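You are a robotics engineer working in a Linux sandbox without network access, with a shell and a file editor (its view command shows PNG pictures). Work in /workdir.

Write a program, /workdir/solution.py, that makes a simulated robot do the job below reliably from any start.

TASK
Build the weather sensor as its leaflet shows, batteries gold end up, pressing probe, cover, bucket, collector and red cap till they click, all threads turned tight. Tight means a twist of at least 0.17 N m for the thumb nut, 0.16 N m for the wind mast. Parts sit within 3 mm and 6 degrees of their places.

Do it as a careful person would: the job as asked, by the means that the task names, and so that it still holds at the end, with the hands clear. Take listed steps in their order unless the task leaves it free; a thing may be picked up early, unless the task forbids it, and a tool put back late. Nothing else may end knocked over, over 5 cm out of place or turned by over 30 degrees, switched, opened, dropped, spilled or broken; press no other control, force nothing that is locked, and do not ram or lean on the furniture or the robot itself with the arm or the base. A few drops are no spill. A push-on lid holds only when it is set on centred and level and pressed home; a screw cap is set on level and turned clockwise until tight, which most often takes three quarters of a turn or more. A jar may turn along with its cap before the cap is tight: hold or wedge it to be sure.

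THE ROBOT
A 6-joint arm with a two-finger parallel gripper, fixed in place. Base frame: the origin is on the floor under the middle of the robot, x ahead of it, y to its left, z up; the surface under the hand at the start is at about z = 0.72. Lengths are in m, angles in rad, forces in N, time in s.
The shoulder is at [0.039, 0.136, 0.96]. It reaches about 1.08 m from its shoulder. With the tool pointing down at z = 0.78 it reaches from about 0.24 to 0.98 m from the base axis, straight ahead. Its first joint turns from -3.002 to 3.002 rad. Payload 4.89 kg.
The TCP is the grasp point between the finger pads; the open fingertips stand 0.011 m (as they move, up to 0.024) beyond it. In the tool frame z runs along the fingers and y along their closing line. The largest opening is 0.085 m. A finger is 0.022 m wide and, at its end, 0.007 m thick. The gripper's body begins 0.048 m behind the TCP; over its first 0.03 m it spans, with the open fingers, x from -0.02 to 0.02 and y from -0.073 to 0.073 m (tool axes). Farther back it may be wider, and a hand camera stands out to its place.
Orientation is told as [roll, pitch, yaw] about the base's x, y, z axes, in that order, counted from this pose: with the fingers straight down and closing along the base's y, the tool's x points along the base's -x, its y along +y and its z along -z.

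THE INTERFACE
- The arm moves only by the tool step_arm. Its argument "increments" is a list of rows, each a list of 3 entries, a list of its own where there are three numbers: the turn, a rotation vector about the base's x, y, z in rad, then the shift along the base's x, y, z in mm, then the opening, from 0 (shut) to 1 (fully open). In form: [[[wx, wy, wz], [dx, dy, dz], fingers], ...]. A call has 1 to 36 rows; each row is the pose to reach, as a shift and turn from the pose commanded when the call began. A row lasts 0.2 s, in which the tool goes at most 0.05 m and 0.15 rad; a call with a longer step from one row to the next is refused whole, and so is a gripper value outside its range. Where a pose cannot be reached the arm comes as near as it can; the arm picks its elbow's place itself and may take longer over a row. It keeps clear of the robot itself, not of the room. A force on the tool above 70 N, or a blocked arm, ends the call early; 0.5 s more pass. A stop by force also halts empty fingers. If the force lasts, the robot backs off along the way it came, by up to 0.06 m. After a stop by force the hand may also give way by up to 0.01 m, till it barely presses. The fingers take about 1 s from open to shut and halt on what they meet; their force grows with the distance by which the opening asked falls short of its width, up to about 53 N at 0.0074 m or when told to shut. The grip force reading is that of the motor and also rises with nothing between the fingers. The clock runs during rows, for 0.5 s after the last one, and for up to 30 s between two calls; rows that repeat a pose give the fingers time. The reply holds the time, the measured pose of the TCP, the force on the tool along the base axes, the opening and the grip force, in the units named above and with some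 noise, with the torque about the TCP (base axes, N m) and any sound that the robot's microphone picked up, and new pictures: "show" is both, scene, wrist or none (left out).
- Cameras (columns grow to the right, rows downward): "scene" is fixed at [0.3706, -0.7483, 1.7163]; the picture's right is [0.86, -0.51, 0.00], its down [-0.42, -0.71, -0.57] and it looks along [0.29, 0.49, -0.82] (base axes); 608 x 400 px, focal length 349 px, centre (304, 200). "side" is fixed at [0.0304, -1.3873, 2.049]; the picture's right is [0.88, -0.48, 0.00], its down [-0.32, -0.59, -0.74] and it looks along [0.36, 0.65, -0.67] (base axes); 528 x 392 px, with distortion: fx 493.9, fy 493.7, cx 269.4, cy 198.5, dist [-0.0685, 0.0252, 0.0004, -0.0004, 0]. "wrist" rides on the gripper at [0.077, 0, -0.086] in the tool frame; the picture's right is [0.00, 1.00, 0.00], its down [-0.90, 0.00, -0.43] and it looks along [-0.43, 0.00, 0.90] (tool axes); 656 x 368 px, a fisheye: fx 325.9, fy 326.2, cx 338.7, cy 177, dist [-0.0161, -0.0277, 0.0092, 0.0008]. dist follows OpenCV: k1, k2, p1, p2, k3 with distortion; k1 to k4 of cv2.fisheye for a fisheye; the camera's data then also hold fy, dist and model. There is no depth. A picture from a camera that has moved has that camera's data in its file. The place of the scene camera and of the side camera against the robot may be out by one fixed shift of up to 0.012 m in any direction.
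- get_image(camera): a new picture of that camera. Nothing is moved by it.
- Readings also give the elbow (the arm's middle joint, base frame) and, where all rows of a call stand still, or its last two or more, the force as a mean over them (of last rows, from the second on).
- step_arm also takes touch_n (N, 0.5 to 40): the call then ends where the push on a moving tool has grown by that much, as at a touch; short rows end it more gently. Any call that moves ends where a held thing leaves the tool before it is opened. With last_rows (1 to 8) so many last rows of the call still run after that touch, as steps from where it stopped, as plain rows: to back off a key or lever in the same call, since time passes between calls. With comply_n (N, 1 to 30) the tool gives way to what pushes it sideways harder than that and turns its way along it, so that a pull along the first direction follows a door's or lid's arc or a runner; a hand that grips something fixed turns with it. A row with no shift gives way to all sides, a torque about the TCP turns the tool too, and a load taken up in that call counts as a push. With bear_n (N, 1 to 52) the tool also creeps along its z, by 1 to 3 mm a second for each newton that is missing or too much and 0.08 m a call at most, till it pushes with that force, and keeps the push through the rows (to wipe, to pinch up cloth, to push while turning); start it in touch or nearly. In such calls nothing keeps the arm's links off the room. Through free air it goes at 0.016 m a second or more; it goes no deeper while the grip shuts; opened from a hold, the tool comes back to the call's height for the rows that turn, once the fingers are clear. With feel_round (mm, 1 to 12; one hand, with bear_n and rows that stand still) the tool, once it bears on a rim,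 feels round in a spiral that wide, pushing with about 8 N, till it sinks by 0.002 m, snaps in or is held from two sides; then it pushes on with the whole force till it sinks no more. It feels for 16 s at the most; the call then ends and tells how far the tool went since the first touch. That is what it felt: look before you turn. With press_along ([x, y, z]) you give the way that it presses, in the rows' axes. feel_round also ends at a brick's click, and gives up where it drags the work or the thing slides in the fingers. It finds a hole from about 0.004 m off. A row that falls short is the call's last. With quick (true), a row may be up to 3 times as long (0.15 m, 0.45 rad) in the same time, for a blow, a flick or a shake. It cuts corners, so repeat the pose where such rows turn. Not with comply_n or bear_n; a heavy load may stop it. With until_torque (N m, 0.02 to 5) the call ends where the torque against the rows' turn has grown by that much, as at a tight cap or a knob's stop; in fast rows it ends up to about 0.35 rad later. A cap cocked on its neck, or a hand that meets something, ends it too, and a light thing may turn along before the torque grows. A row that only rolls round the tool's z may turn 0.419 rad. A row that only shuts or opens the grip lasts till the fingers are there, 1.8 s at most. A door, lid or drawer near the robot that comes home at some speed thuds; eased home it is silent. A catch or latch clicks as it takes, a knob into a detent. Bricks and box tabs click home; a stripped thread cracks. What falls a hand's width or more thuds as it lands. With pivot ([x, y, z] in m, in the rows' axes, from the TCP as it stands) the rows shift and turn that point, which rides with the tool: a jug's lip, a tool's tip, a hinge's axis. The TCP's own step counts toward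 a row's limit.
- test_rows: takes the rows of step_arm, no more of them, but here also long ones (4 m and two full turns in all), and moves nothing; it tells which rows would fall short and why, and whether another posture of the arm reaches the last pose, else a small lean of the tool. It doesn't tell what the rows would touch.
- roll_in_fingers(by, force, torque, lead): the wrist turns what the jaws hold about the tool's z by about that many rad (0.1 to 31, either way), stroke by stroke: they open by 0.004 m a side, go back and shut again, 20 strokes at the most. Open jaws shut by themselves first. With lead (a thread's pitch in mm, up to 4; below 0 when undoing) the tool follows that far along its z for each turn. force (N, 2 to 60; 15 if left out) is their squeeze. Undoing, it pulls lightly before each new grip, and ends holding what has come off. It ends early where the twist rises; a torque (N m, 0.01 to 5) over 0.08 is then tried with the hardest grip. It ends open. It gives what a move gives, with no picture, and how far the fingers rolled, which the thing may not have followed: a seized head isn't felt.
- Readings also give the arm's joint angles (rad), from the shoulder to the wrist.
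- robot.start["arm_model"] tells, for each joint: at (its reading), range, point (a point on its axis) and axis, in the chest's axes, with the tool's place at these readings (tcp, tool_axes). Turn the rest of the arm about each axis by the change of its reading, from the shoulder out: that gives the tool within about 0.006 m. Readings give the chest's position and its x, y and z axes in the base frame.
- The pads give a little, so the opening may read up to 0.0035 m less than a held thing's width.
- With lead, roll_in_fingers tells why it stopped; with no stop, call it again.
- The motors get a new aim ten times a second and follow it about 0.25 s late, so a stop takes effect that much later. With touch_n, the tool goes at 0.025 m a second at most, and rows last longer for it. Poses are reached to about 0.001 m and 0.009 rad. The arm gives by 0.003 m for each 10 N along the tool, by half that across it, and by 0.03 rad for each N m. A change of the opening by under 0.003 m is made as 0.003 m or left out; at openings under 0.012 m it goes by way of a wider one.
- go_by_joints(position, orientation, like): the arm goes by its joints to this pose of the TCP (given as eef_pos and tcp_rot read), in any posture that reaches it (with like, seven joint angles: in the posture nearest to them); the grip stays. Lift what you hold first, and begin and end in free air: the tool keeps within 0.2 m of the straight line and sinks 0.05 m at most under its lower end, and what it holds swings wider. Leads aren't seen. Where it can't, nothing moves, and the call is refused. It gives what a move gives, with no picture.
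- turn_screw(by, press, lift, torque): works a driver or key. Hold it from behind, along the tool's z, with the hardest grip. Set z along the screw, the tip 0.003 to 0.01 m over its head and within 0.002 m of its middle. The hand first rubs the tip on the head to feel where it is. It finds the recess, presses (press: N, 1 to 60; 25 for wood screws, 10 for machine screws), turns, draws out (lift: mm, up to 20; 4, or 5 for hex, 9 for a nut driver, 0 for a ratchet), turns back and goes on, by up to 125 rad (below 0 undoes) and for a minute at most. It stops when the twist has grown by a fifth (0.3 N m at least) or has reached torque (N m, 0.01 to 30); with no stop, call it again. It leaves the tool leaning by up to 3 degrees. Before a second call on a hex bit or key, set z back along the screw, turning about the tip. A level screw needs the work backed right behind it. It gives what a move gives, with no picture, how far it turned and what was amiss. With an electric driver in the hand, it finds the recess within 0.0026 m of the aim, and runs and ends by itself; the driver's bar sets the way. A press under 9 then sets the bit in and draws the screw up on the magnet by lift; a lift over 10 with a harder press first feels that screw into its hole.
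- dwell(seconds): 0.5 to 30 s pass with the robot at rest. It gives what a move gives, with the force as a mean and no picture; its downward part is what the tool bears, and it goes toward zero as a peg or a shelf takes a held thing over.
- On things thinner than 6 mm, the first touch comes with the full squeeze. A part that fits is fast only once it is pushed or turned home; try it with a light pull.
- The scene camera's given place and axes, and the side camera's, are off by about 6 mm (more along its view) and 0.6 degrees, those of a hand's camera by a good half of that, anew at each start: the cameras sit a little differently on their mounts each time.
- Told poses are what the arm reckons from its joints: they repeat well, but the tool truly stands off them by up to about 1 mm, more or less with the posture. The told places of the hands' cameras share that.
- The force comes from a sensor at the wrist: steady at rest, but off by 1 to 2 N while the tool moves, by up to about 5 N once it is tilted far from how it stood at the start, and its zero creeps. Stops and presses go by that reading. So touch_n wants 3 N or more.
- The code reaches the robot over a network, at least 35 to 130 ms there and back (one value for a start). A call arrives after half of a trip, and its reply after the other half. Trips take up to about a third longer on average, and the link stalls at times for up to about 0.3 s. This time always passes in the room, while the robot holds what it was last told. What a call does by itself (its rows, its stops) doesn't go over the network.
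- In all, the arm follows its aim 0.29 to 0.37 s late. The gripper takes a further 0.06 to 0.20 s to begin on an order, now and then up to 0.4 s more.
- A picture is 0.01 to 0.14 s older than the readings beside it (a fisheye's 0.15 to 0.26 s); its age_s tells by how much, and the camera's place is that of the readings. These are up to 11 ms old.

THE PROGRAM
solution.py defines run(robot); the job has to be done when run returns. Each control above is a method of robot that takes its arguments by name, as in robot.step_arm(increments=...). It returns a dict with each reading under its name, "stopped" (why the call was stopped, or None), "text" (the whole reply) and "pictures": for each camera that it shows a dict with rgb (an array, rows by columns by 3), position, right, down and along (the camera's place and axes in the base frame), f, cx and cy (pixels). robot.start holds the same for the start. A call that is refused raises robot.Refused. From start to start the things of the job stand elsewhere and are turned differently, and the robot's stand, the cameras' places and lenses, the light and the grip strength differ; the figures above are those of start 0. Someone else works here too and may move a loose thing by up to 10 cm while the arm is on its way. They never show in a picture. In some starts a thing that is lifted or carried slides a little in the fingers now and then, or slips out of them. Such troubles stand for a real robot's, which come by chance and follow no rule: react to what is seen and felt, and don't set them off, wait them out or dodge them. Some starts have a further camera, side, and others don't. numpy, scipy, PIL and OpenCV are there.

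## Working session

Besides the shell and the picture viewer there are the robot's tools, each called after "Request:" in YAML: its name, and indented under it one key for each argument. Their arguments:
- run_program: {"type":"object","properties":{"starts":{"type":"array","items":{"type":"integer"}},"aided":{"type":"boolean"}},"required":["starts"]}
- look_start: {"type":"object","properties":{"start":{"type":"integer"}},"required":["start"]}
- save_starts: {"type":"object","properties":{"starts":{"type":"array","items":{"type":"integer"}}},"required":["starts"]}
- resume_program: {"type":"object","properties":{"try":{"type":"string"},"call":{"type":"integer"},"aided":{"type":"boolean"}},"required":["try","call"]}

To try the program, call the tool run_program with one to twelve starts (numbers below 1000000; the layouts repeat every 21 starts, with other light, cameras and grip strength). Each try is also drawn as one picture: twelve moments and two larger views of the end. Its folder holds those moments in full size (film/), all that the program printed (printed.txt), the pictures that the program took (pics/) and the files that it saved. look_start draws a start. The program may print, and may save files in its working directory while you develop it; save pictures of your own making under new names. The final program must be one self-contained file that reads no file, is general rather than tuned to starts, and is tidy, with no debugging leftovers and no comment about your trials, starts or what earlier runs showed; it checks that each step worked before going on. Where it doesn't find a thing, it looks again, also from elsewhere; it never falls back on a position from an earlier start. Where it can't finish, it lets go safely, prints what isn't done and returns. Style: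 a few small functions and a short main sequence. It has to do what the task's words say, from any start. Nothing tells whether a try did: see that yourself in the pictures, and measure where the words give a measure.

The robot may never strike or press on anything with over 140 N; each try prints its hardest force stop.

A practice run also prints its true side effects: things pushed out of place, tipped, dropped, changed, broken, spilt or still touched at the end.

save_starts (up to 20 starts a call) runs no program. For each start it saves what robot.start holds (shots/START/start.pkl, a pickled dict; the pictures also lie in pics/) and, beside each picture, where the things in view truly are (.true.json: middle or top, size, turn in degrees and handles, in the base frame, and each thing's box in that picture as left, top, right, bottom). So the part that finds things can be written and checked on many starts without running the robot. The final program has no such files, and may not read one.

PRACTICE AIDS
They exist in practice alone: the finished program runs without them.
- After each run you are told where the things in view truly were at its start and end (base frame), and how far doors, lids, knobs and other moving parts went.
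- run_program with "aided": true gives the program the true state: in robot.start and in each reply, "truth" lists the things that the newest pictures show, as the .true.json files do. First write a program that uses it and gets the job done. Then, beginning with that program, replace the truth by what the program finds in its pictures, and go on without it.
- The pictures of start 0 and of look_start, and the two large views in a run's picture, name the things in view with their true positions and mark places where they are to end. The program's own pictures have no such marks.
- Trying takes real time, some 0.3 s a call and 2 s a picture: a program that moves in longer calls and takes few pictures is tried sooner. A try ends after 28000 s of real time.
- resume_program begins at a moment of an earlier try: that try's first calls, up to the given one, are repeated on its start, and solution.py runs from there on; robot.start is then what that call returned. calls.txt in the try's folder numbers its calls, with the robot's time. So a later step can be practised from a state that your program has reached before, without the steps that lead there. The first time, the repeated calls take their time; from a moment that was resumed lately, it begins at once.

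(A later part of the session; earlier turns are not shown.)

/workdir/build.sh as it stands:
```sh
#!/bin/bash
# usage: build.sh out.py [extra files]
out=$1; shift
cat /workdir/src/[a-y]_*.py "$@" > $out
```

```bash
cd /workdir && cat src/i_build.py; cat dev/spy.py dev/drop.py; cat dev/tr.sh
```

```text
# ---------------------------------------------------------------- mounting

class Step(NamedTuple):
    """A part, its place on the bracket, and the height of what it goes over or into (mm)."""
    kind: str
    place: tuple
    mouth: float
    yaw: float = 0.0
    clicks: bool = False
    thread: tuple = ()
    proud: float = 1.0
    drop: float = 0.0

    @property
    def rise(self):
        return (self.mouth - self.place[2]) * MM

    def seat(self, cell):
        return cell.bracket.pose @ shift(np.array(self.place) * MM) @ turn(self.yaw * DEG * Z)


TRIES = 6
STEPS = [
    Step('probe', (-135, 0, 40), 49, clicks=True, proud=6),
    Step('plate', (-135, 0, 40), 142, proud=5, drop=5),
    *[Step('plate', (-135, 0, z), 142) for z in (55, 70, 85, 100)],
    Step('roof', (-135, 0, 115), 142),
    *[Step('nut', (x, 0, 129), 142, thread=(1.0, 0.25), proud=6) for x in (-169, -101)],
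    *[Step('battery', (-35, y, 40), 66) for y in (0, -21, 21)],
    Step('cover', (-35, 0, 40), 90, yaw=90, clicks=True),
    Step('bucket', (135, 0, 40), 49, clicks=True),
    Step('collector', (135, 0, 40), 68, clicks=True),
    Step('guard', (135, 0, 107.4), 126),
    Step('mast', (37, 0, 40), 57, thread=(1.5, 0.22), proud=6),
    Step('vane', (37, 0, 171), 249),
    Step('rotor', (37, 0, 197.8), 249),
    Step('cap', (37, 0, 245.2), 249, clicks=True),
]


def line_up(cell, pose):
    """Brings the held part to a pose, more exactly than one move does."""
    arm = cell.arm
    run_through(cell, paced([arm.aim, pose @ inverse(cell.held.pose)], 0.01), touch_n=8)
    for _ in range(6):
        miss = gap(arm.pose @ cell.held.pose, pose)
        if length(miss[:2]) < 0.3 * MM and abs(miss[3:]).max() < 0.4 * DEG:
            return
        aim = nudge(arm.aim, miss * (0.6, 0.6, 0, 0.4, 0.4, 0.4))
        run_through(cell, [shift(2 * MM, 2 * MM, 2 * MM) @ aim, aim])


def look_on_seat(cell, step):
    """The best match, as (merit, body), for a part that is on its seat or caught above it."""
    seat = step.seat(cell)
    survey = Survey(close_views(cell, thing(step.kind, seat)), cell.level, cell.edge)
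    heights = np.arange(0, step.rise + 8 * MM, 9 * MM)
    yaws = range(0, PERIODS[step.kind], 30) if step.kind in ('vane', 'rotor') else [0]
    return max((survey.settle(thing(step.kind, raised(seat, height) @ turn(yaw * DEG * Z)), cell.things, CAUGHT)
                for height, yaw in product(heights, yaws)), key=merit_of)


def height_over(cell, seat):
    return (cell.arm.pose @ cell.held.pose)[2, 3] - seat[2, 3]


def slide_home(cell, step, seat):
    """Lowers the held part and feels for the way where it catches; tells whether it got to its seat."""
    arm = cell.arm
    home = (step.proud + 2) * MM
    for _ in range(3):
        depth = height_over(cell, seat) - (step.drop or -5) * MM
        arm.line(raised(arm.aim, -depth), 4 * MM, touch_n=5)
        check_grip(cell)
        caught = height_over(cell, seat)
        if caught > home or step.kind == 'probe':
            arm.follow([arm.aim] * 3, bear_n=8, feel_round=3)
            arm.note(arm.reading)
        if height_over(cell, seat) <= home or height_over(cell, seat) > caught - 1.5 * MM:
            break
    return height_over(cell, seat) <= home


def draw_out(cell, step):
    height = step.rise + 0.015 - height_over(cell, step.seat(cell))
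    run_through(cell, paced([cell.arm.aim, raised(cell.arm.aim, height)], 0.01))


def insert(cell, step, twist):
    """Measures the held part and the bracket in one picture, and puts the part on its seat."""
    for _ in range(4):
        travel(cell, raised(step.seat(cell) @ twist, step.rise + 0.02) @ inverse(cell.held.pose))
        view = look(cell)
        part = measure_held(cell, view)
        bracket, share = fit(cell.bracket, [view], [*cell.others(cell.bracket), part], reaches=(5, 3, 2, 2))
        if share < 0.45:
            raise Trouble('the bracket is not where it was')
        cell.move_bracket(bracket.pose)
        seat = step.seat(cell) @ twist
        line_up(cell, raised(seat, step.rise + 3 * MM))
        if slide_home(cell, step, seat):
            return thing(step.kind, seat)
        draw_out(cell, step)
    raise Trouble(f'the {step.kind} does not go on')


def press(arm, *forces):
    """Presses harder and harder till a click is heard."""
    for force in forces:
        if not arm.clicked:
            arm.follow([arm.aim] * 8, bear_n=force)
            arm.note(arm.reading)


def press_with_fingertips(cell, part):
    """Presses on the top of a part, on both sides of its axis."""
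    arm, top = cell.arm, part.points[part.points[:, 2] > part.points[:, 2].max() - MM]
    width = max(0, 2 * length(top[:, :2] - part.pose[:2, 3]).max() - 0.011) * (part.kind == 'collector')
    tool = shift(*part.pose[:2, 3], top[0, 2] + tip(width)) @ turn(np.arctan2(-arm.aim[0, 1], arm.aim[1, 1]) * Z) @ DOWN
    arm.line(raised(tool, 0.02), width=width)
    arm.grip(width)
    arm.line(raised(tool, -5 * MM), 4 * MM, touch_n=5)
    press(arm, 25, 40, 52)
    arm.line(raised(tool, 0.04), 0.02)


def tighten(cell, part, lead, torque):
    """Turns a part on its thread till it is tight."""
    arm = cell.arm
    for _ in range(6):
        text = arm.note(arm.robot.roll_in_fingers(by=31, force=15, torque=torque, lead=lead))
        arm.asked = arm.width
        if 'rose to the torque' in text:
            return
    raise Trouble(f'the {part.kind} does not get tight')


def confirm(cell, step, part):
    """Checks by eye that a part sits on its seat; where one picture leaves doubt, from several sides."""
    def sits(merit, seen):
        return merit > 0.4 and seen.pose[2, 3] < part.pose[2, 3] + 3.5 * MM

    seen, share = fit(part, [look(cell)], cell.things, CAUGHT, reaches=(6, 4, 2, 2))
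    if not sits(share, seen) and not sits(*look_on_seat(cell, step)):
        raise Trouble(f'the {step.kind} is not on its seat')


def fasten(cell, step, part):
    """Screws or presses home the part that the fingers hold on its seat, and lets go of it."""
    arm = cell.arm
    if step.thread:
        tighten(cell, part, *step.thread)
    elif step.clicks and not cell.grasp.hold.out:
        press(arm, 25, 40)
    release(cell, part, snug(cell.grasp))
    if step.clicks and not arm.clicked:
        press_with_fingertips(cell, part)
        if not arm.clicked:
            raise Trouble(f'the {step.kind} does not click')
    confirm(cell, step, part)


def resume(cell, step, part):
    """Finishes with a part that was left on its seat or above it."""
    seat = step.seat(cell)
    twist = turn(gap(seat, part.pose)[5] * Z * (step.kind in ('vane', 'rotor')))
    seated = thing(step.kind, seat @ twist)
    if step.thread or step.clicks or part.pose[2, 3] > seat[2, 3] + 5 * MM:
        part = part.at(raised(seated.pose, part.pose[2, 3] - seat[2, 3]))
        grasp = mounting_ways(cell, part)[0]
        cell.loose.append(part)
        seize(cell, part, grasp._replace(opening=snug(grasp)))
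        if not slide_home(cell, step, seat):
            draw_out(cell, step)
            insert(cell, step, twist)
        fasten(cell, step, seated)
    return seated


def mount(cell, step):
    twist = fetch(cell, thing(step.kind, step.seat(cell)))
    cell.arm.clicked = False
    part = insert(cell, step, twist)
    fasten(cell, step, part)
    return part


def let_go(cell):
    """Frees the hand after a mishap. A part still held goes back to its place, or else straight down."""
    arm = cell.arm
    if is_holding(cell) and cell.source:
        with suppress(Trouble):
            set_down(cell, cell.source)
    if is_holding(cell):
        arm.line(raised(arm.aim, cell.level - arm.aim[2, 3]), 5 * MM, touch_n=4)
    if cell.held:
        arm.grip(snug(cell.grasp))
        cell.held = None
    away = backed(arm.aim, 0.05)
    arm.line(away if room_at(cell, away, arm.width, [STAND]) > 0.01 else raised(arm.aim, 0.04), 0.02)


def get_bearings(cell, steps):
    """Finds the bracket and the parts that are yet to be mounted. Those that have moved get a closer look."""
    views = overview(cell)
    if cell.edge is None:
        calibrate(cell, views)
        survey = Survey(views, cell.level, cell.edge)
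    else:
        survey = Survey(views, cell.level, cell.edge)
        find_bracket(cell, survey)
    before = cell.loose
    take_stock(cell, survey, ['leaflet', 'block', *[step.kind for step in steps]])
    for part in cell.loose if cell.rounds > 1 else ():
        if part.kind in HOLDS and not any(old.kind == part.kind and length(old.middle - part.middle) < 5 * MM
                                          for old in before):
            try:
                inspect(cell, part)
            except Trouble:
                cell.replace(part)
    return survey


def recover(cell, steps):
    """Looks for everything anew after a mishap, and does the first of the steps."""
    step, mishap = steps[0], cell.arm.aim[:3, 3]
    survey = get_bearings(cell, steps)
    if sum(body.kind == step.kind for body in cell.loose) < sum(other.kind == step.kind for other in steps):
        merit, part = look_on_seat(cell, step)
        if merit > 0.5:
            return resume(cell, step, part)
        hints = [body.middle for _, body in survey.matches([thing(step.kind)], 1, cell.things)[:2]]
        seek(cell, step.kind, [mishap, *hints, *carry(cell.bracket.pose, np.outer((-0.13, 0, 0.13), X))])
    return mount(cell, step)


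def complete(cell, steps):
    """Does the first of the steps, and tries again if that goes wrong; returns the mounted part."""
    cell.barred = []
    for attempt in range(TRIES):
        try:
            if not cell.built:
                get_bearings(cell, steps)
            return recover(cell, steps) if attempt else mount(cell, steps[0])
        except Exception as trouble:
            print(f'{steps[0].kind}: {trouble}')
            let_go(cell)
    raise Trouble('giving up')


def run(robot):
    cell, steps = Cell(robot), list(STEPS)
    home = raised(cell.arm.aim, cell.level + OVERHEAD - cell.arm.aim[2, 3])
    cell.arm.line(home)
    with suppress(Trouble):
        while steps:
            part = complete(cell, steps)
            cell.built.append(part)
            steps.pop(0)
    with suppress(Trouble):
        travel(cell, home, FULL_OPENING)
    if steps:
        print('Not done:', ', '.join(step.kind for step in steps))


# ======== development only
import pickle, resource, time, sys, base64, zlib, warnings, builtins, traceback
warnings.filterwarnings('ignore','Gimbal')
LOG=[]; TRUE=[None]; CALLS=[0]; CELLS=[None]; CHECK={}; TRACE=[]; NOTES=[]
STD={'t','eef_pos','tcp_rot','wrist_force','mean force','wrist_torque','opening','grip_force','joint angles','elbow',"joints allow a turn about the tool's z of",'chest position','chest axes','truth'}
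def trace(*a): TRACE.append(' '.join(map(str,a)))
def print(*a):
    t=' '.join(map(str,a)); trace('!!',t); NOTES.append(f'#{CALLS[0]} '+t.replace('stopped in row','row').replace('the held thing left the tool; the commanded pose is now the measured one','SLIP')[:55])
def show(pose): return f"({pose[0,3]*1e3:.1f},{pose[1,3]*1e3:.1f},{pose[2,3]*1e3-720:.1f}) {np.round(Rotation.from_matrix(pose[:3,:3]).as_euler('ZYX',degrees=True),1).tolist()}"
def mmdeg(g): return np.round(g*[1e3,1e3,1e3,1/DEG,1/DEG,1/DEG],1).tolist()
def caller():
    f=sys._getframe(2); names=[]
    while f and len(names)<2:
        if f.f_code.co_name not in('close_in','follow','line','grip','call','run_through','wrapped','<module>','<genexpr>','<listcomp>'): names.append(f.f_code.co_name)
        f=f.f_back
    return '<'.join(names)
class Spy:
    def __init__(s,robot): s.robot=robot; s.start=robot.start; s.Refused=robot.Refused
    def __getattr__(s,name):
        def call(**k):
            who=caller(); cell=CELLS[0]
            try: l=getattr(s.robot,name)(**k)
            except s.Refused as e: trace('REFUSED',who,e); raise
            CALLS[0]+=1
            if 'eef_pos' in l:
                extra=[x.replace('the force on the tool changed by as much as was asked','TOUCH').split('; the commanded pose')[0][:300] for x in l['text'].split('\n') if x and x.split(':')[0] not in STD and 'so far' not in x]
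                opts={a:b for a,b in k.items() if a not in('increments','show')}
                if extra or opts or who.split('<')[0] not in('look','travel'):
                    p=l['eef_pos']; trace(f"  #{CALLS[0]} {who} {opts or ''} t={l['t']:.0f} ({p[0]*1e3:.1f},{p[1]*1e3:.1f},{p[2]*1e3-720:.1f}) F={np.round(l['wrist_force'],1).tolist()} Tz={l['wrist_torque'][2]} w={l['opening']*1e3:.1f} g={l['grip_force']:.0f}",*extra)
            if l.get('truth') and cell and cell.held and l.get('pictures'):
                tool=Arm(type('R',(),dict(start=l))).pose; P=carry(tool@cell.held.pose,np.array([(0,0,0),(0,0,SHAPES[cell.held.kind][0].points[:,2].max())])); own=thing(cell.held.kind).points; c=carry(tool@cell.held.pose,(own.min(0)+own.max(0))/2)
                t=min(l['truth'] if isinstance(l['truth'],list) else l['truth']['things'],key=lambda t:length(np.array(t['centre'])-c))
                if length(np.array(t['centre'])-c)<.03: trace('   truth',t['name'][:12],'in tool',((np.array(t['centre'])-c)@tool[:3,:3]*1e3).round(1).tolist(),'tilt',t.get('tilt'))
            if l.get('pictures') and cell:
                TRUE[0]=l.get('truth')
                r=dict(l); r['pictures']={n:{**p,'rgb':cv2.imencode('.png',p['rgb'])[1]} for n,p in l['pictures'].items()}
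                LOG.append(0)
                with open('views.pkl','ab') as f: pickle.dump(dict(call=CALLS[0],tag=who,reply=r,mount=View.mount,things=[(b.kind,b.pose) for b in cell.things],held=cell.held and (cell.held.kind,cell.held.pose)),f)
            return l
        return call
_fit=fit
def fit(body,views,others,*a,**k):
    new,q=_fit(body,views,others,*a,**k); who=sys._getframe(1).f_code.co_name
    if who!='settle':
        g=gap(body.pose,new.pose)
        if who=='seize': a=(0,views[0].tool)
        if len(a)>1 and a[1] is not None: g=(g.reshape(2,3)@a[1][:3,:3]).ravel()
        trace(f'  fit {who} {body.kind} q={q:.2f} moved {mmdeg(g)} pic {len(LOG)-1}'+(f' mount {(View.mount[:3,3]*1e3).round(1)}' if 'mounting' in k else ''))
    return new,q
def true_near(b):
    T=TRUE[0] and (TRUE[0] if isinstance(TRUE[0],list) else TRUE[0]['things']); c=(b.points.min(0)+b.points.max(0))/2
    return [(t['name'][-7:],round(length(np.array(t['centre'])-c)*1e3),t.get('tilt')) for t in T or () if length(np.array(t['centre'])-c)<.04 and b.kind in t['name']]
def wrap(name,before=None,after=None,space=None):
    f=getattr(space,name) if space else globals()[name]
    def wrapped(*a,**k):
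        if before: before(*a,**k)
        r=f(*a,**k)
        if after: after(r,*a,**k)
        return r
    setattr(space,name,wrapped) if space else globals().__setitem__(name,wrapped)
def checkpoint(cell,tag):
    d={k:v for k,v in vars(cell).items() if k not in('arm','loose','built','held','source','grasp')}; kp=lambda b:b and (b.kind,b.pose)
    CHECK[CALLS[0]]=dict(tag=tag,loose=[kp(b) for b in cell.loose],built=[kp(b) for b in cell.built],mount=View.mount,rest=d,asked=cell.arm.asked)
    trace(f'== {tag} {STEPS[tag].kind if tag!="end" else ""} at call {CALLS[0]} real {time.time()-T0:.0f}s cpu {time.process_time():.0f}s rss {resource.getrusage(0).ru_maxrss>>10}'); dump(False)
def restore(cell):
    c=pickle.loads(zlib.decompress(base64.b64decode(STATE))); CALLS[0]=c['call']
    cell.loose,cell.built=[[thing(*t) for t in c[k]] for k in('loose','built')]; View.mount=c['mount']; vars(cell).update(c['rest']); cell.arm.asked=c['asked']
    return c['tag']
def dump(full=True):
    open('trace.txt','w').write('\n'.join(TRACE)+'\n')
    pickle.dump(dict(check=CHECK),open('log.pkl','wb'))
wrap('mount',lambda cell,step:checkpoint(cell,STEPS.index(step)))
SEATS=False
wrap('mount',lambda cell,step:SEATS and look_on_seat(cell,step),lambda r,cell,step:SEATS and look_on_seat(cell,step))
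wrap('resume',lambda cell,step,part:trace(' resume',step.kind))
wrap('propped',None,lambda r,s,m,a,k:trace('  propped',m.kind,round(r[0],2),r[1] and show(r[1].pose),'pic',len(LOG)-1),Survey)
wrap('seek',lambda cell,kind,spots:trace(' seek',kind),lambda r,cell,kind,spots:trace(' sought',r and show(r.pose)))
wrap('inspect',None,lambda r,cell,part:trace('  inspected',r.kind,(r.middle*1e3).round().tolist(),r.pose[:3,2].round(2).tolist(),'pic',len(LOG)-1,true_near(r)))
wrap('let_go',lambda cell:sys.exc_info()[0] not in(Trouble,None) and trace(traceback.format_exc()))
DROP=0; DROPPED=set(); RNG=np.random.default_rng(); _run_through=run_through; NOW=[0]
def run_through(cell,poses,**k):
    """practice of the recovery: the fingers open at a random moment of a carry"""
    if DROP and cell.held and NOW[0] not in DROPPED and sys._getframe(1).f_code.co_name=='travel' and len(poses)>3 and RNG.random()<DROP:
        DROPPED.add(NOW[0]); n=min(RNG.integers(1,len(poses)*1.1+1),len(poses)); _run_through(cell,poses[:n])
        trace(f' DROP {cell.held.kind} {n}/{len(poses)} at',(carry(inverse(cell.bracket.pose),cell.held.at(cell.arm.pose@cell.held.pose).middle)*1e3).round().tolist())
        cell.arm.follow([cell.arm.aim]*4,snug(cell.grasp)); cell.arm.line(raised(cell.arm.aim,.03)); cell.arm.grip(0); raise Trouble('test drop')
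    _run_through(cell,poses,**k)
_complete=complete; GROUPS=(0,9,13,16,20); SKIP=[0]; FAILED=[]
def complete(cell,steps):
    NOW[0]=n=20-len(steps)
    if not DROP: return _complete(cell,steps)
    try:
        if n>=SKIP[0]: return _complete(cell,steps)
    except Trouble:
        FAILED.append(steps[0].kind); trace(' FAILED',steps[0].kind); SKIP[0]=min(g for g in GROUPS if g>n)
    return thing('cap',shift(0,0,-1))
wrap('matches',None,lambda r,s,m,n,k:trace('  matches',m[0].kind,[(b.kind[0]*(len(m)>1),round(float(q),2),*(b.middle[:2]*1e3).round().astype(int).tolist(),round(b.pose[2,2])) for q,b in r]),Survey)
wrap('verify',None,lambda r,s,b,k:len(s.views)<6 and sys._getframe(3).f_code.co_name=='inspect' and trace('  verify',b.kind,round(r[0],2),(r[1].middle*1e3).round(),r[1].pose[:3,2].round(2),'pic',len(LOG)-1),Survey)
wrap('hollowness',None,lambda r,v,b,o:b.kind=='cover' and trace('   hollow',round(float(r),2)))
wrap('low_route',None,lambda r,cell,g:trace('  low_route',r and (len(r),[round((p[2,3]-.72)*1e3) for p in r[::2]])))
wrap('clearing_plan',None,lambda r,cell,part:trace(' clearing',r and r[0].kind))
wrap('drag',lambda cell,part,tool,move:trace(' drag',part.kind,show(tool),(move[:2,3]*1e3).round()))
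wrap('set_down',lambda cell,placed:trace('  set_down',placed.kind,show(placed.pose)))
wrap('look_on_seat',None,lambda r,cell,step:trace('  on_seat',step.kind,round(r[0],2),mmdeg(gap(step.seat(cell),r[1].pose)),'pic',len(LOG)-1))
wrap('seize',lambda cell,part,g:trace(f' pick {part.kind} r={length(part.middle[:2]-SHOULDER[:2]):.3f} up={part.pose[2,2]:.0f} lean={np.arccos(min(1,-g.tool[2,2]))/DEG:.0f} open={g.opening*1e3:.0f} hold={g.hold.width}'))
wrap('slide_home',None,lambda r,cell,step,seat:trace('   foot',r,mmdeg(gap(seat,cell.arm.pose@cell.held.pose))))
_run=run; _Cell=Cell
class Cell(_Cell):
    def __init__(s,robot): super().__init__(robot); CELLS[0]=s
def resumed(robot):
    cell=Cell(robot); steps=STEPS[restore(cell):LAST]
    while steps: part=complete(cell,STEPS[STEPS.index(steps[0]):]); cell.built.append(part); steps.pop(0)
def run(robot):
    pass
    try: (resumed if STATE else _run)(Spy(robot))
    except Exception as e: trace(traceback.format_exc()); NOTES.append('CRASH '+repr(e)[:100])
    finally:
        checkpoint(CELLS[0],'end'); dump(); builtins.print(f'built {len(CELLS[0].built)-1}/20',*(FAILED if DROP else NOTES[-5:]),sep='; ')
T0=time.time(); STATE=None; LAST=None
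DROP=0.8; TRIES=4
#!/bin/bash
# tr.sh RUN from to : compact trace between two call numbers
awk -v a=${2:-0} -v b=${3:-99999} '{ if (match($0,/^  #[0-9]+/)) n=substr($0,4,RLENGTH-3)+0; if (n>=a && n<=b) print }' /workdir/runs/$1/trace.txt | grep -v -e matches -e 'line_up<insert  ' -e 'release<' -e 'pick<fetch  ' -e 'seize<pick  ' | sed -e 's/the tool went since the first touch/went/; s/stopped in row [0-9]*: //; s/<fetch//; s/<insert//; s/<mount//; s/ Tz=[-0-9.]*//' | cut -c1-${CUT:-200}
```

```bash
cd /workdir && for s in 29; do awk '/DROP collector/{p=1} p{print} /FAILED collector/{exit}' runs/021_start$s/trace.txt | grep -v -e 'line_up<insert  ' | cut -c1-220 | head -60; done
```

```text
 DROP collector 7/11 at [218.0, 18.0, 145.0]
!! collector: test drop
  #1252 let_go<complete  t=3332 (700.8,150.8,196.8) F=[3.1, 0.4, -3.2] Tz=0.0 w=11.9 g=0
  #1253 let_go<complete  t=3333 (700.8,150.9,247.1) F=[3.6, 0.8, -3.3] Tz=-0.02 w=11.9 g=0
  matches bracket [('', 1.48, 468, 317, 1)]
  matches leaflet [('', 1.44, 728, 471, 1)]
  matches collector [('', 1.69, 862, 94, 0)]
  matches mast [('', 1.53, 395, 529, 0)]
  matches rotor [('', 1.29, 682, -33, 1)]
  matches guard [('', 1.3, 942, -20, 1)]
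  matches vane [('', 1.25, 767, -173, 1)]
  matches cap [('', 1.51, 523, -31, 1)]
  matches block [('', 0.8, 509, 120, 1), ('', -0.15, 1073, -184, 1), ('', -0.19, 1123, -133, 1), ('', -1.42, 514, 364, 1)]
  matches block [('', 0.8, 509, 120, 1), ('', -0.15, 1073, -184, 1), ('', -0.19, 1123, -133, 1), ('', -1.42, 514, 364, 1)]
  matches collector [('', 1.03, 360, 225, 0), ('', 0.94, 444, 180, 0), ('', 0.92, 855, 100, 0), ('', 0.77, 880, 84, 0), ('', 0.76, 758, 589, 0), ('', 0.73, 456, 76, 0)]
  verify collector 1.51 [863.  95. 763.] [ 0.85 -0.53  0.  ] pic 494
  verify collector 1.02 [357. 221. 763.] [-0.89  0.45  0.  ] pic 494
  verify collector 0.9 [801. 133. 763.] [-0.85  0.53  0.  ] pic 494
  verify collector 0.94 [415. 193. 763.] [ 0.81 -0.58  0.  ] pic 494
  inspected collector [863.0, 95.0, 763.0] [0.85, -0.53, 0.0] pic 494 []
== 14 collector at call 1298 real 4250s cpu 853s rss 457
  matches collector [('', 1.55, 863, 94, 0)]
  verify collector 1.55 [863.  94. 763.] [ 0.85 -0.53  0.  ] pic 498
  verify collector 1.55 [863.  94. 763.] [ 0.85 -0.53  0.  ] pic 498
  verify collector 0.92 [800. 133. 763.] [-0.85  0.53  0.  ] pic 498
  verify collector 0.93 [800. 133. 763.] [-0.85  0.53  0.  ] pic 498
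  inspected collector [863.0, 94.0, 763.0] [0.85, -0.53, 0.0] pic 498 []
 clearing rotor
 pick rotor r=0.623 up=1 lean=0 open=41 hold=21.2
  fit approach rotor q=0.72 moved [-0.0, 0.1, 0.0, 0.0, 0.0, -0.0] pic 499
  #1310 seize<pick  t=3491 (681.5,-33.3,77.7) F=[3.0, 0.6, -2.8] Tz=0.01 w=41.6 g=0
  #1311 seize<pick {'touch_n': 5} t=3494 (681.9,-33.1,52.5) F=[3.3, 0.6, -2.7] Tz=0.01 w=41.6 g=0
  #1312 seize<pick  t=3495 (681.9,-33.1,52.5) F=[3.3, 0.5, -2.6] Tz=0.02 w=21.6 g=52
  fit seize rotor q=0.59 moved [-0.2, 0.1, 0.0, -0.0, 0.0, -0.0] pic 500
  #1314 pick<relocate  t=3498 (681.3,-33.1,74.4) F=[3.1, 0.4, -4.3] Tz=-0.01 w=21.6 g=52
  set_down rotor (679.4,-19.7,-0.3) [67.6, 0.0, 0.0]
  low_route (1, [71])
   truth cup rotor in tool [-11.5, -19.0, -0.8] tilt 0
  fit measure_held rotor q=0.68 moved [0.2, -0.0, -0.1, -0.0, 0.2, 0.2] pic 501
  fit measure_held rotor q=0.71 moved [0.8, -0.0, -0.2, 0.0, 1.2, 0.5] pic 501
  fit measure_held rotor q=0.72 moved [0.7, 0.0, -4.0, -0.0, 1.4, 0.5] pic 501
  fit measure_held rotor q=0.74 moved [0.6, 0.0, -7.8, 0.0, 1.6, 0.6] pic 501
  fit measure_held rotor q=0.69 moved [0.6, 0.0, -11.5, 0.0, 1.7, 0.6] pic 501
  #1317 set_down<relocate  t=3501 (679.7,-19.9,59.6) F=[2.8, 1.0, -3.3] Tz=0.01 w=21.6 g=52
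  #1318 set_down<relocate {'touch_n': 3} t=3503 (680.0,-19.9,52.7) F=[2.8, 0.4, -2.4] Tz=0.04 w=21.6 g=52 stopped in row 7: TOUCH
  #1319 release<set_down  t=3505 (680.0,-19.9,52.7) F=[2.8, 0.5, -2.7] Tz=0.03 w=41.3 g=0
  #1320 release<set_down  t=3506 (679.4,-20.2,102.4) F=[3.0, 0.4, -3.9] Tz=0.0 w=41.3 g=0
  matches rotor [('', 1.3, 681, -20, 1)]
  verify rotor 1.29 [681. -20. 741.] [0. 0. 1.] pic 505
  verify rotor 1.29 [681. -20. 741.] [0. 0. 1.] pic 505
  verify rotor 0.41 [680. -19. 742.] [ 0. -0. -1.] pic 505
  verify rotor 0.41 [680. -19. 742.] [ 0. -0. -1.] pic 505
  inspected rotor [681.0, -20.0, 741.0] [0.0, 0.0, 1.0] pic 505 [('p rotor', 24, 0)]
 clearing rotor
 pick rotor r=0.621 up=1 lean=0 open=41 hold=21.2
  fit approach rotor q=0.69 moved [-0.3, -0.2, 0.0, 0.0, 0.0, 0.1] pic 506
  #1332 seize<pick  t=3545 (680.2,-19.8,77.4) F=[3.1, 0.9, -2.8] Tz=0.02 w=41.3 g=0
  #1333 seize<pick {'touch_n': 5} t=3547 (679.5,-19.7,52.6) F=[3.1, 1.2, -2.5] Tz=0.02 w=41.3 g=0
  #1334 seize<pick  t=3549 (679.5,-19.7,52.6) F=[3.4, 1.1, -2.6] Tz=0.02 w=21.6 g=51
  fit seize rotor q=0.64 moved [0.1, -0.0, 0.0, 0.0, -0.0, -0.1] pic 507
```

```bash
cd /workdir && for s in 35; do awk '/DROP collector/{p=1} p{print} /FAILED collector/{exit}' runs/021_start$s/trace.txt | grep -v -e 'line_up<insert  ' -e matches | sed -e 's/the tool went since the first touch/went/; s/stopped in row [0-9]*: //; s/ Tz=[-0-9.]*//' | cut -c1-200 | head -70; done; cat dev/showlog.py dev/z2.py
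```

```text
 DROP collector 10/10 at [135.0, -0.0, 161.0]
!! collector: test drop
  #1290 let_go<complete  t=3316 (629.8,125.5,214.3) F=[1.6, -0.8, -0.5] w=12.1 g=0
  #1291 let_go<complete  t=3317 (629.8,125.5,264.4) F=[1.4, -0.9, -0.8] w=12.1 g=0
  on_seat collector 0.21 [0.4, 2.1, 17.1, 0.8, 0.5, 0.0] pic 499
 seek collector
  verify collector -0.84 [629. 125. 794.] [0. 0. 1.] pic 503
  verify collector 0.27 [582. 582. 763.] [ 0.03 -1.    0.  ] pic 503
  verify collector 0.15 [578. 660. 763.] [-0.04  1.    0.  ] pic 503
  propped collector 1.24 (666.2,120.9,128.7) [-172.6, -14.8, -168.7] pic 503
  inspected collector [650.0, 104.0, 779.0] [-0.22, -0.23, -0.95] pic 503 []
  verify collector 1.25 [650. 105. 779.] [-0.22 -0.23 -0.95] pic 507
  verify collector 0.58 [933. 389. 763.] [ 0.73 -0.69  0.  ] pic 507
  verify collector 0.0 [875. 444. 763.] [-0.73  0.69  0.  ] pic 507
  propped collector 0 None pic 507
  inspected collector [650.0, 105.0, 779.0] [-0.22, -0.23, -0.95] pic 507 []
 sought (666.5,121.0,128.7) [-172.6, -14.8, -168.8]
== 14 collector at call 1350 real 4446s cpu 971s rss 450
  verify collector 1.21 [650. 104. 779.] [-0.22 -0.23 -0.95] pic 511
  verify collector 0.9 [898. 377. 763.] [-0.54 -0.84  0.  ] pic 511
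  verify collector -0.1 [939. 441. 763.] [0.54 0.84 0.  ] pic 511
  propped collector 0 None pic 511
  inspected collector [650.0, 104.0, 779.0] [-0.22, -0.23, -0.95] pic 511 []
 drag collector (656.4,113.0,168.6) [-169.3, 30.0, 180.0] [157.  30.]
  fit approach collector q=0.91 moved [-0.3, 0.1, 0.0, -0.1, -0.1, 0.0] pic 512
  #1362 drag<fetch  t=3540 (631.6,109.0,211.9) F=[1.5, -0.9, -0.8] w=0.0 g=35
  #1363 drag<fetch  t=3541 (656.4,113.8,176.6) F=[1.5, -0.9, 0.1] w=0.0 g=35
  #1364 drag<fetch {'touch_n': 5} t=3543 (655.9,113.2,156.7) F=[1.5, -0.6, -0.2] w=0.0 g=35
  #1365 drag<fetch {'bear_n': 9, 'press_along': [0, 0, -1]} t=3551 (813.3,143.1,76.5) F=[0.4, -1.0, -0.6] w=0.0 g=35
  #1366 drag<fetch  t=3552 (788.4,138.3,134.7) F=[1.4, -0.6, -0.2] w=0.0 g=35
  verify collector -0.37 [806. 134. 779.] [-0.21 -0.23 -0.95] pic 516
  verify collector 1.03 [705. 123. 763.] [-0.95 -0.31  0.  ] pic 516
  verify collector 0.75 [781. 147. 763.] [0.95 0.32 0.  ] pic 516
  propped collector 1.55 (774.4,145.2,42.1) [108.0, -62.4, -89.9] pic 516
  inspected collector [705.0, 122.0, 762.0] [-0.95, -0.31, 0.0] pic 516 []
 pick collector r=0.656 up=0 lean=45 open=12 hold=4
  fit approach collector q=0.78 moved [-0.1, -0.6, 0.0, -0.0, -0.0, -0.2] pic 517
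  #1378 seize<pick  t=3594 (655.3,147.4,76.0) F=[1.4, -0.4, 0.9] w=12.4 g=0
  #1379 seize<pick {'touch_n': 5} t=3597 (672.0,153.6,58.0) F=[1.7, -0.5, 0.5] w=12.4 g=0
  #1380 seize<pick  t=3598 (672.3,153.8,58.0) F=[3.0, 0.3, 0.8] w=4.3 g=44
  fit seize collector q=0.13 moved [-0.3, -2.0, 0.2, -0.2, 0.0, -0.2] pic 518
  #1382 pick<relocate  t=3601 (672.1,153.7,77.9) F=[2.1, -0.2, -1.4] w=4.3 g=43
  set_down collector (800.0,100.0,0.4) [145.7, -0.0, 0.0]
  low_route (18, [103, 97, 81, 87, 94, 101, 107, 111, 111])
  fit measure_held collector q=0.09 moved [-0.0, 0.0, 0.0, -0.0, -0.0, -0.0] pic 519
  fit measure_held collector q=0.74 moved [-5.1, 1.3, -4.4, -0.1, -2.6, -0.1] pic 519
  fit measure_held collector q=0.73 moved [-3.4, -0.4, -7.3, 0.7, -3.7, 0.7] pic 519
  fit measure_held collector q=0.56 moved [-2.5, -2.8, -8.8, 1.5, -5.2, 1.5] pic 519
  fit measure_held collector q=0.54 moved [-1.3, -5.4, -9.6, 2.6, -6.1, 2.5] pic 519
  #1385 set_down<relocate  t=3608 (756.3,92.4,102.8) F=[2.9, -1.1, 0.7] w=4.3 g=43
  #1386 set_down<relocate {'touch_n': 3} t=3610 (756.2,92.1,97.0) F=[2.4, -1.2, 1.8] w=4.3 g=44 TOUCH
  #1387 release<set_down  t=3611 (756.2,92.1,97.0) F=[2.6, -1.1, 1.6] w=12.1 g=0
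  #1388 release<set_down  t=3612 (738.9,128.1,134.2) F=[3.8, -1.0, 0.7] w=12.1 g=0
  verify collector 1.42 [800.  96. 794.] [0. 0. 1.] pic 523
  verify collector 0.98 [308. 203. 763.] [-0.76 -0.65  0.  ] pic 523
  verify collector -0.1 [368. 257. 763.] [0.73 0.68 0.  ] pic 523
  inspected collector [800.0, 96.0, 794.0] [0.0, 0.0, 1.0] pic 523 []
 pick collector r=0.746 up=1 lean=0 open=24 hold=4
  fit approach collector q=0.92 moved [-0.1, 0.5, 0.0, 0.0, 0.0, -0.0] pic 524
  #1400 seize<pick  t=3643 (797.2,55.1,121.5) F=[2.0, -0.1, 0.8] w=24.5 g=0
  #1401 seize<pick {'touch_n': 5} t=3645 (796.4,55.2,96.1) F=[2.4, -0.6, 0.7] w=24.5 g=0
  #1402 seize<pick  t=3647 (796.4,55.2,96.1) F=[2.3, -0.6, 0.7] w=4.0 g=43
  fit seize collector q=0.90 moved [-0.2, -0.1, -0.0, -0.0, 0.0, -0.0] pic 525
  #1404 pick<fetch  t=3649 (796.6,55.1,118.4) F=[2.4, -0.9, -0.9] w=4.0 g=44
  low_route (11, [113, 112, 139, 171, 184, 184])
  fit measure_held collector q=0.84 moved [0.1, -0.1, 0.0, 0.0, -0.1, -0.0] pic 526
  fit measure_held collector q=0.85 moved [-0.0, -0.3, -0.1, 0.1, -0.2, -0.0] pic 526
  fit measure_held collector q=0.85 moved [-0.0, -0.2, -4.0, 0.0, -0.2, -0.0] pic 526
  fit measure_held collector q=0.85 moved [-0.0, -0.2, -7.8, 0.0, -0.2, -0.0] pic 526
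  fit measure_held collector q=0.42 moved [-2.4, 1.0, -1.1, -0.1, -1.6, -0.0] pic 526
import sys,pickle; sys.path[:0]=['/workdir','/workdir/dev']
import lib as L, cam as K, viz, numpy as np, cv2
from lib import *
class Lazy(dict):
    def __getitem__(s,k):
        v=dict.__getitem__(s,k); return cv2.imdecode(v,1) if k=='rgb' else v
def load(run):
    log=pickle.load(open(f'/workdir/runs/{run}/log.pkl','rb')).get('log',[])
    if not log:
        f=open(f'/workdir/runs/{run}/views.pkl','rb')
        while f.peek(1): log.append(pickle.load(f))
    for e in log:
        for n,p in e['reply']['pictures'].items(): e['reply']['pictures'][n]=Lazy(p)
    for e in log:
        if abs(e['mount'][:3,3]).max()<.02: e['mount']=inverse(viz.mkview(L,log[0]['reply']).tool)@camera_pose(log[0]['reply']['pictures']['wrist'])@e['mount']
    return log
if __name__=='__main__':
    log=load(sys.argv[1]); full='full' in sys.argv; raw='raw' in sys.argv
    sel=[]
    for a in sys.argv[2:]:
        if ':' in a: sel+=list(range(len(log)))[slice(*[int(x) if x else None for x in a.split(':')])]
        elif a.lstrip('-').isdigit(): sel.append(int(a))
    ims=[];lab=[]
    for i in sel:
        e=log[i]; View.mount=e['mount']; v=viz.mkview(L,e['reply']); T=[thing(k,p) for k,p in e['things'] if k not in('stand','leaflet','block')]
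        if e['held']: T=[thing(e['held'][0],v.tool@e['held'][1])]+T
        at=carry(v.tool,np.array([0,0,.055])); T=[] if raw else T
        ims.append(viz.overlay(L,v,T,at=at,w=656,h=368,s=1) if full else viz.overlay(L,v,T,at=at,w=300,h=250,s=1.3 if len(sel)>6 else 1.7)); lab.append(f"{i} #{e['call']} {e['tag'][5:]}")
    K.sheet(ims,2 if full else 4 if len(sel)>6 else 3,'/workdir/v/a.png',lab)
"""zoom on a place in the pictures a..b of a run"""
import sys; sys.path[:0]=['/workdir','/workdir/dev']
from showlog import *
log=load(sys.argv[1]); a,b=map(int,sys.argv[2].split(':')); at=np.array(list(map(float,sys.argv[3].split(','))))
ims=[];lab=[]
for i in range(a,b):
    e=log[i]; View.mount=e['mount']; v=viz.mkview(L,e['reply'])
    if v.shows(v.pixels(at)):
        ims.append(viz.overlay(L,v,[],at=at,w=120,h=100,s=3)); lab.append(str(i))
K.sheet(ims[:12],4,'/workdir/v/a.png',lab[:12])
```

```bash
cd /workdir && for s in 35 39; do echo == $s; awk '/DROP collector/{p=1} p{print} /FAILED collector/{exit}' runs/021_start$s/trace.txt | grep -v -e 'line_up<insert  ' -e matches -e 'measure_held' -e verify -e 'seize<' | sed -e 's/the tool went since the first touch/went/; s/stopped in row [0-9]*: //; s/ Tz=[-0-9.]*//' | cut -c1-200 | awk '/insert/{q=1} q{print}' | head -42; done
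```

```text
== 35
  fit insert bracket q=0.84 moved [0.2, 0.2, 0.0, 0.0, 0.0, -0.2] pic 526
  #1407 line_up<insert {'touch_n': 8} t=3655 (618.6,45.4,166.6) F=[1.7, -0.6, -0.1] w=4.0 g=43
  #1412 slide_home<insert {'touch_n': 5} t=3662 (618.9,45.3,136.2) F=[1.8, -0.8, 0.3] w=4.0 g=43 TOUCH
   foot True [0.0, -0.1, 0.1, 0.1, 0.2, 0.0]
  #1413 release<fasten  t=3664 (618.9,45.3,136.2) F=[1.6, -0.9, 0.4] w=12.1 g=0
  #1414 release<fasten  t=3665 (618.4,45.4,186.6) F=[1.8, -1.1, -0.7] w=12.1 g=0
  #1415 press_with_fingertips<fasten  t=3666 (628.9,85.3,160.3) F=[2.0, -1.3, 1.1] w=75.2 g=1
  #1416 press_with_fingertips<fasten  t=3667 (629.0,85.2,160.1) F=[1.8, -1.2, 0.8] w=74.9 g=0
  #1417 press_with_fingertips<fasten {'touch_n': 5} t=3669 (629.0,85.1,139.9) F=[2.1, -1.0, 1.6] w=74.9 g=0 TOUCH
  #1418 press<press_with_fingertips {'bear_n': 25} t=3672 (630.5,88.1,136.8) F=[-0.1, 8.8, 23.1] w=74.3 g=12
  #1419 press<press_with_fingertips {'bear_n': 40} t=3672 (631.0,88.9,136.4) F=[1.2, -1.4, 4.0] w=75.2 g=0 the held thing left the tool
  #1420 press<press_with_fingertips {'bear_n': 52} t=3675 (631.5,91.5,132.8) F=[-9.4, 6.8, 50.9] w=80.5 g=25
  #1421 press_with_fingertips<fasten  t=3676 (629.4,83.4,158.2) F=[1.8, -0.7, 0.2] w=74.9 g=0 the held thing left the tool
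!! collector: the collector does not click
  #1422 let_go<complete  t=3678 (629.6,82.1,208.2) F=[2.0, -1.0, -0.1] w=74.9 g=0
  on_seat collector 1.21 [-0.3, -1.0, -0.2, -0.3, 0.2, -0.0] pic 548
 resume collector
 pick collector r=0.576 up=1 lean=0 open=12 hold=4
  fit approach collector q=0.86 moved [-0.2, -0.7, 0.0, 0.0, 0.0, -0.0] pic 549
  fit seize collector q=0.85 moved [0.5, 0.5, 0.0, 0.0, -0.0, -0.0] pic 550
  #1474 slide_home<resume {'touch_n': 5} t=3800 (629.1,125.5,136.1) F=[1.8, -0.8, 0.6] w=3.2 g=43 TOUCH
   foot True [-0.7, -0.2, -0.2, -0.0, 0.0, 0.0]
  #1475 release<fasten  t=3802 (629.1,125.5,136.1) F=[1.8, -0.8, 0.4] w=12.1 g=0
  #1476 release<fasten  t=3803 (629.1,125.7,185.9) F=[1.6, -0.7, 0.3] w=12.1 g=0
  #1477 press_with_fingertips<fasten  t=3805 (628.9,85.2,159.9) F=[2.1, -0.8, 0.5] w=74.9 g=0
  #1478 press_with_fingertips<fasten  t=3806 (628.9,85.2,159.9) F=[1.8, -0.8, 0.5] w=74.9 g=0
  #1479 press_with_fingertips<fasten {'touch_n': 5} t=3808 (629.5,85.0,140.0) F=[2.5, -1.0, 0.7] w=74.9 g=1 TOUCH
  #1480 press<press_with_fingertips {'bear_n': 25} t=3811 (630.1,80.9,136.3) F=[-1.2, -9.9, 20.0] w=74.9 g=10
  #1481 press<press_with_fingertips {'bear_n': 40} t=3813 (630.1,80.4,133.9) F=[-6.4, -12.0, 40.2] w=78.8 g=22
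  #1482 press<press_with_fingertips {'bear_n': 52} t=3816 (630.1,80.6,132.5) F=[-9.6, -13.0, 51.5] w=82.1 g=30
  #1483 press_with_fingertips<fasten  t=3817 (628.8,89.8,157.3) F=[2.2, -1.3, -0.1] w=74.3 g=0 the held thing left the tool
!! collector: the collector does not click
  #1484 let_go<complete  t=3818 (629.2,89.6,207.8) F=[1.5, -0.6, -0.7] w=74.3 g=0
  on_seat collector 1.2 [-0.8, 0.1, -0.1, -0.2, 0.4, 0.0] pic 572
 resume collector
 pick collector r=0.576 up=1 lean=0 open=12 hold=4
  fit approach collector q=0.88 moved [-0.7, 0.4, 0.0, 0.0, 0.0, 0.0] pic 573
  fit seize collector q=0.82 moved [0.7, -0.2, 0.0, 0.0, 0.0, -0.0] pic 574
  #1536 slide_home<resume {'touch_n': 5} t=3941 (628.8,126.5,136.3) F=[2.2, -1.0, 0.9] w=3.6 g=43 TOUCH
   foot True [-1.3, 0.3, -0.2, -0.1, 0.1, 0.0]
  #1537 release<fasten  t=3942 (628.7,126.5,136.3) F=[2.1, -0.9, -0.1] w=12.1 g=0
  #1538 release<fasten  t=3943 (629.2,126.5,186.0) F=[1.9, -0.8, 0.0] w=12.1 g=0
== 39
  fit insert bracket q=0.92 moved [0.7, 0.0, 0.0, 0.0, 0.0, 0.0] pic 424
  #1126 line_up<insert {'touch_n': 8} t=2940 (705.2,40.0,168.1) F=[-0.4, -0.1, -2.1] w=3.1 g=41
  #1130 slide_home<insert {'touch_n': 5} t=2946 (705.5,40.4,136.0) F=[-0.2, -0.1, -0.6] w=3.1 g=40 TOUCH
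   foot True [-0.0, -0.1, -0.4, -0.2, 0.1, -0.1]
  #1131 release<fasten  t=2947 (705.5,40.5,136.0) F=[-0.2, 0.0, -1.1] w=12.0 g=0
  #1132 release<fasten  t=2949 (705.5,40.5,185.8) F=[0.7, -0.4, -1.4] w=12.0 g=0
  #1133 press_with_fingertips<fasten  t=2950 (704.0,-0.3,160.2) F=[-0.5, -0.3, -1.6] w=74.9 g=0
  #1134 press_with_fingertips<fasten  t=2952 (704.0,-0.3,160.2) F=[-0.3, -0.1, -1.3] w=74.9 g=0
  #1135 press_with_fingertips<fasten {'touch_n': 5} t=2954 (704.5,-0.1,139.7) F=[-0.1, -0.3, 0.1] w=74.9 g=0 TOUCH
  #1136 press<press_with_fingertips {'bear_n': 25} t=2957 (704.5,-0.2,139.5) F=[-5.7, 1.4, 23.8] w=74.4 g=12
  #1137 press<press_with_fingertips {'bear_n': 40} t=2960 (704.5,-0.8,138.5) F=[-10.3, -0.5, 44.7] w=76.7 g=22
  #1138 press<press_with_fingertips {'bear_n': 52} t=2962 (704.5,-0.9,137.2) F=[-13.0, -0.1, 53.3] w=79.6 g=29
  #1139 press_with_fingertips<fasten  t=2963 (703.7,-0.0,155.1) F=[0.1, -0.1, -1.5] w=75.1 g=0 the held thing left the tool
!! collector: the collector does not click
  #1140 let_go<complete  t=2965 (703.7,0.3,205.1) F=[0.4, -0.3, -1.4] w=75.1 g=0
  on_seat collector 1.28 [0.2, 0.1, -0.4, 0.2, 0.2, 0.0] pic 446
 resume collector
 pick collector r=0.644 up=1 lean=0 open=12 hold=4
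  fit approach collector q=0.87 moved [0.2, 0.1, 0.0, 0.0, 0.0, -0.0] pic 447
  fit seize collector q=0.68 moved [-0.5, -0.1, 0.0, -0.0, 0.0, -0.0] pic 448
  #1192 slide_home<resume {'touch_n': 5} t=3090 (692.5,-39.6,136.1) F=[0.1, -0.7, -0.3] w=4.4 g=42 TOUCH
   foot True [0.5, -0.1, -0.6, -0.0, -0.1, -0.0]
  #1193 release<fasten  t=3092 (692.7,-39.6,136.1) F=[0.0, -1.0, -0.3] w=12.0 g=0
  #1194 release<fasten  t=3093 (692.5,-39.3,185.7) F=[0.3, -0.7, -1.0] w=12.0 g=0
  #1195 press_with_fingertips<fasten  t=3095 (704.2,0.6,160.3) F=[-0.1, -0.7, -1.1] w=74.9 g=0
  #1196 press_with_fingertips<fasten  t=3096 (704.2,0.6,160.3) F=[0.1, -0.7, -0.9] w=74.9 g=0
  #1197 press_with_fingertips<fasten {'touch_n': 5} t=3098 (704.4,0.7,139.7) F=[0.2, -0.2, -0.1] w=75.1 g=0 TOUCH
  #1198 press<press_with_fingertips {'bear_n': 25} t=3102 (705.8,3.4,136.8) F=[0.9, 3.1, 16.6] w=71.5 g=4
  #1199 press<press_with_fingertips {'bear_n': 40} t=3104 (706.2,4.6,133.7) F=[-2.3, 13.1, 40.0] w=78.5 g=22
  #1200 press<press_with_fingertips {'bear_n': 52} t=3107 (706.3,4.5,133.4) F=[-5.0, 13.7, 53.0] w=78.8 g=28
  #1201 press_with_fingertips<fasten  t=3108 (701.4,-3.8,154.3) F=[0.4, -0.1, -0.7] w=77.5 g=2 the held thing left the tool
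!! collector: the collector does not click
  #1202 let_go<complete  t=3110 (701.9,-3.9,204.2) F=[0.1, -0.7, -1.3] w=74.9 g=0
  on_seat collector 1.29 [-0.3, -0.4, -0.4, 0.2, 0.1, 0.0] pic 468
 resume collector
 pick collector r=0.644 up=1 lean=0 open=12 hold=4
  fit approach collector q=0.88 moved [-0.5, -0.3, 0.0, 0.0, 0.0, -0.0] pic 469
  fit seize collector q=0.72 moved [-0.2, 0.1, 0.0, -0.0, 0.0, -0.0] pic 470
  #1250 slide_home<resume {'touch_n': 5} t=3227 (691.7,-39.7,135.6) F=[0.1, -0.5, -0.5] w=4.4 g=41 TOUCH
   foot True [-0.3, -0.3, -0.4, 0.0, 0.0, 0.0]
  #1251 release<fasten  t=3229 (691.7,-39.7,135.6) F=[0.4, -0.2, -1.1] w=12.0 g=0
  #1252 release<fasten  t=3231 (691.5,-40.4,185.1) F=[0.0, -0.2, -1.4] w=12.0 g=0
```

```bash
cd /workdir && ./build.sh dev/lib.py && python dev/showlog.py 021_start35 503 507 519 522 523 524 525 547 548 raw && cp v/a.png v/b.png; awk '/DROP collector/{p=1} p{print} /FAILED collector/{exit}' runs/021_start39/trace.txt | grep -e DROP -e inspected -e propped -e verify -e set_down | cut -c1-150 | head -30
```

```text
 DROP collector 5/10 at [151.0, 100.0, 137.0]
  verify collector 1.51 [815.  87. 763.] [-0.06 -1.    0.  ] pic 410
  verify collector 1.5 [818. 148. 763.] [0.06 1.   0.  ] pic 410
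  verify collector 1.18 [818. 149. 763.] [0.06 1.   0.  ] pic 410
  verify collector 0.8 [814.  65. 763.] [-0.06 -1.    0.  ] pic 410
  inspected collector [815.0, 87.0, 763.0] [-0.06, -1.0, 0.0] pic 410 []
  verify collector 1.47 [815.  87. 763.] [-0.06 -1.    0.  ] pic 414
  verify collector 1.46 [815.  87. 763.] [-0.06 -1.    0.  ] pic 414
  verify collector 1.07 [819. 149. 763.] [0.05 1.   0.  ] pic 414
  verify collector 1.17 [819. 149. 763.] [0.05 1.   0.  ] pic 414
  inspected collector [815.0, 87.0, 763.0] [-0.06, -1.0, 0.0] pic 414 []
  set_down collector (860.0,-40.0,0.2) [-53.2, 0.0, -0.0]
  #1104 set_down<relocate  t=2892 (886.6,-9.2,100.9) F=[-0.8, -0.2, -2.9] Tz=0.04 w=4.4 g=42
  #1105 set_down<relocate {'touch_n': 3} t=2895 (886.9,-9.3,92.4) F=[-0.2, 0.0, -1.9] Tz=0.0 w=4.4 g=42 stopped in row 7: TOUCH
  #1106 release<set_down  t=2896 (886.9,-9.4,92.4) F=[-0.3, 0.2, -2.2] Tz=-0.01 w=23.9 g=0
  #1107 release<set_down  t=2898 (866.9,15.3,136.9) F=[-0.5, 0.1, -2.5] Tz=-0.02 w=23.9 g=0
  verify collector 1.39 [860. -39. 794.] [0. 0. 1.] pic 421
  verify collector 0.77 [488. 284. 763.] [-0.45 -0.89  0.  ] pic 421
  verify collector 0.77 [524. 355. 763.] [0.45 0.89 0.  ] pic 421
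  inspected collector [860.0, -39.0, 794.0] [0.0, 0.0, 1.0] pic 421 []
```

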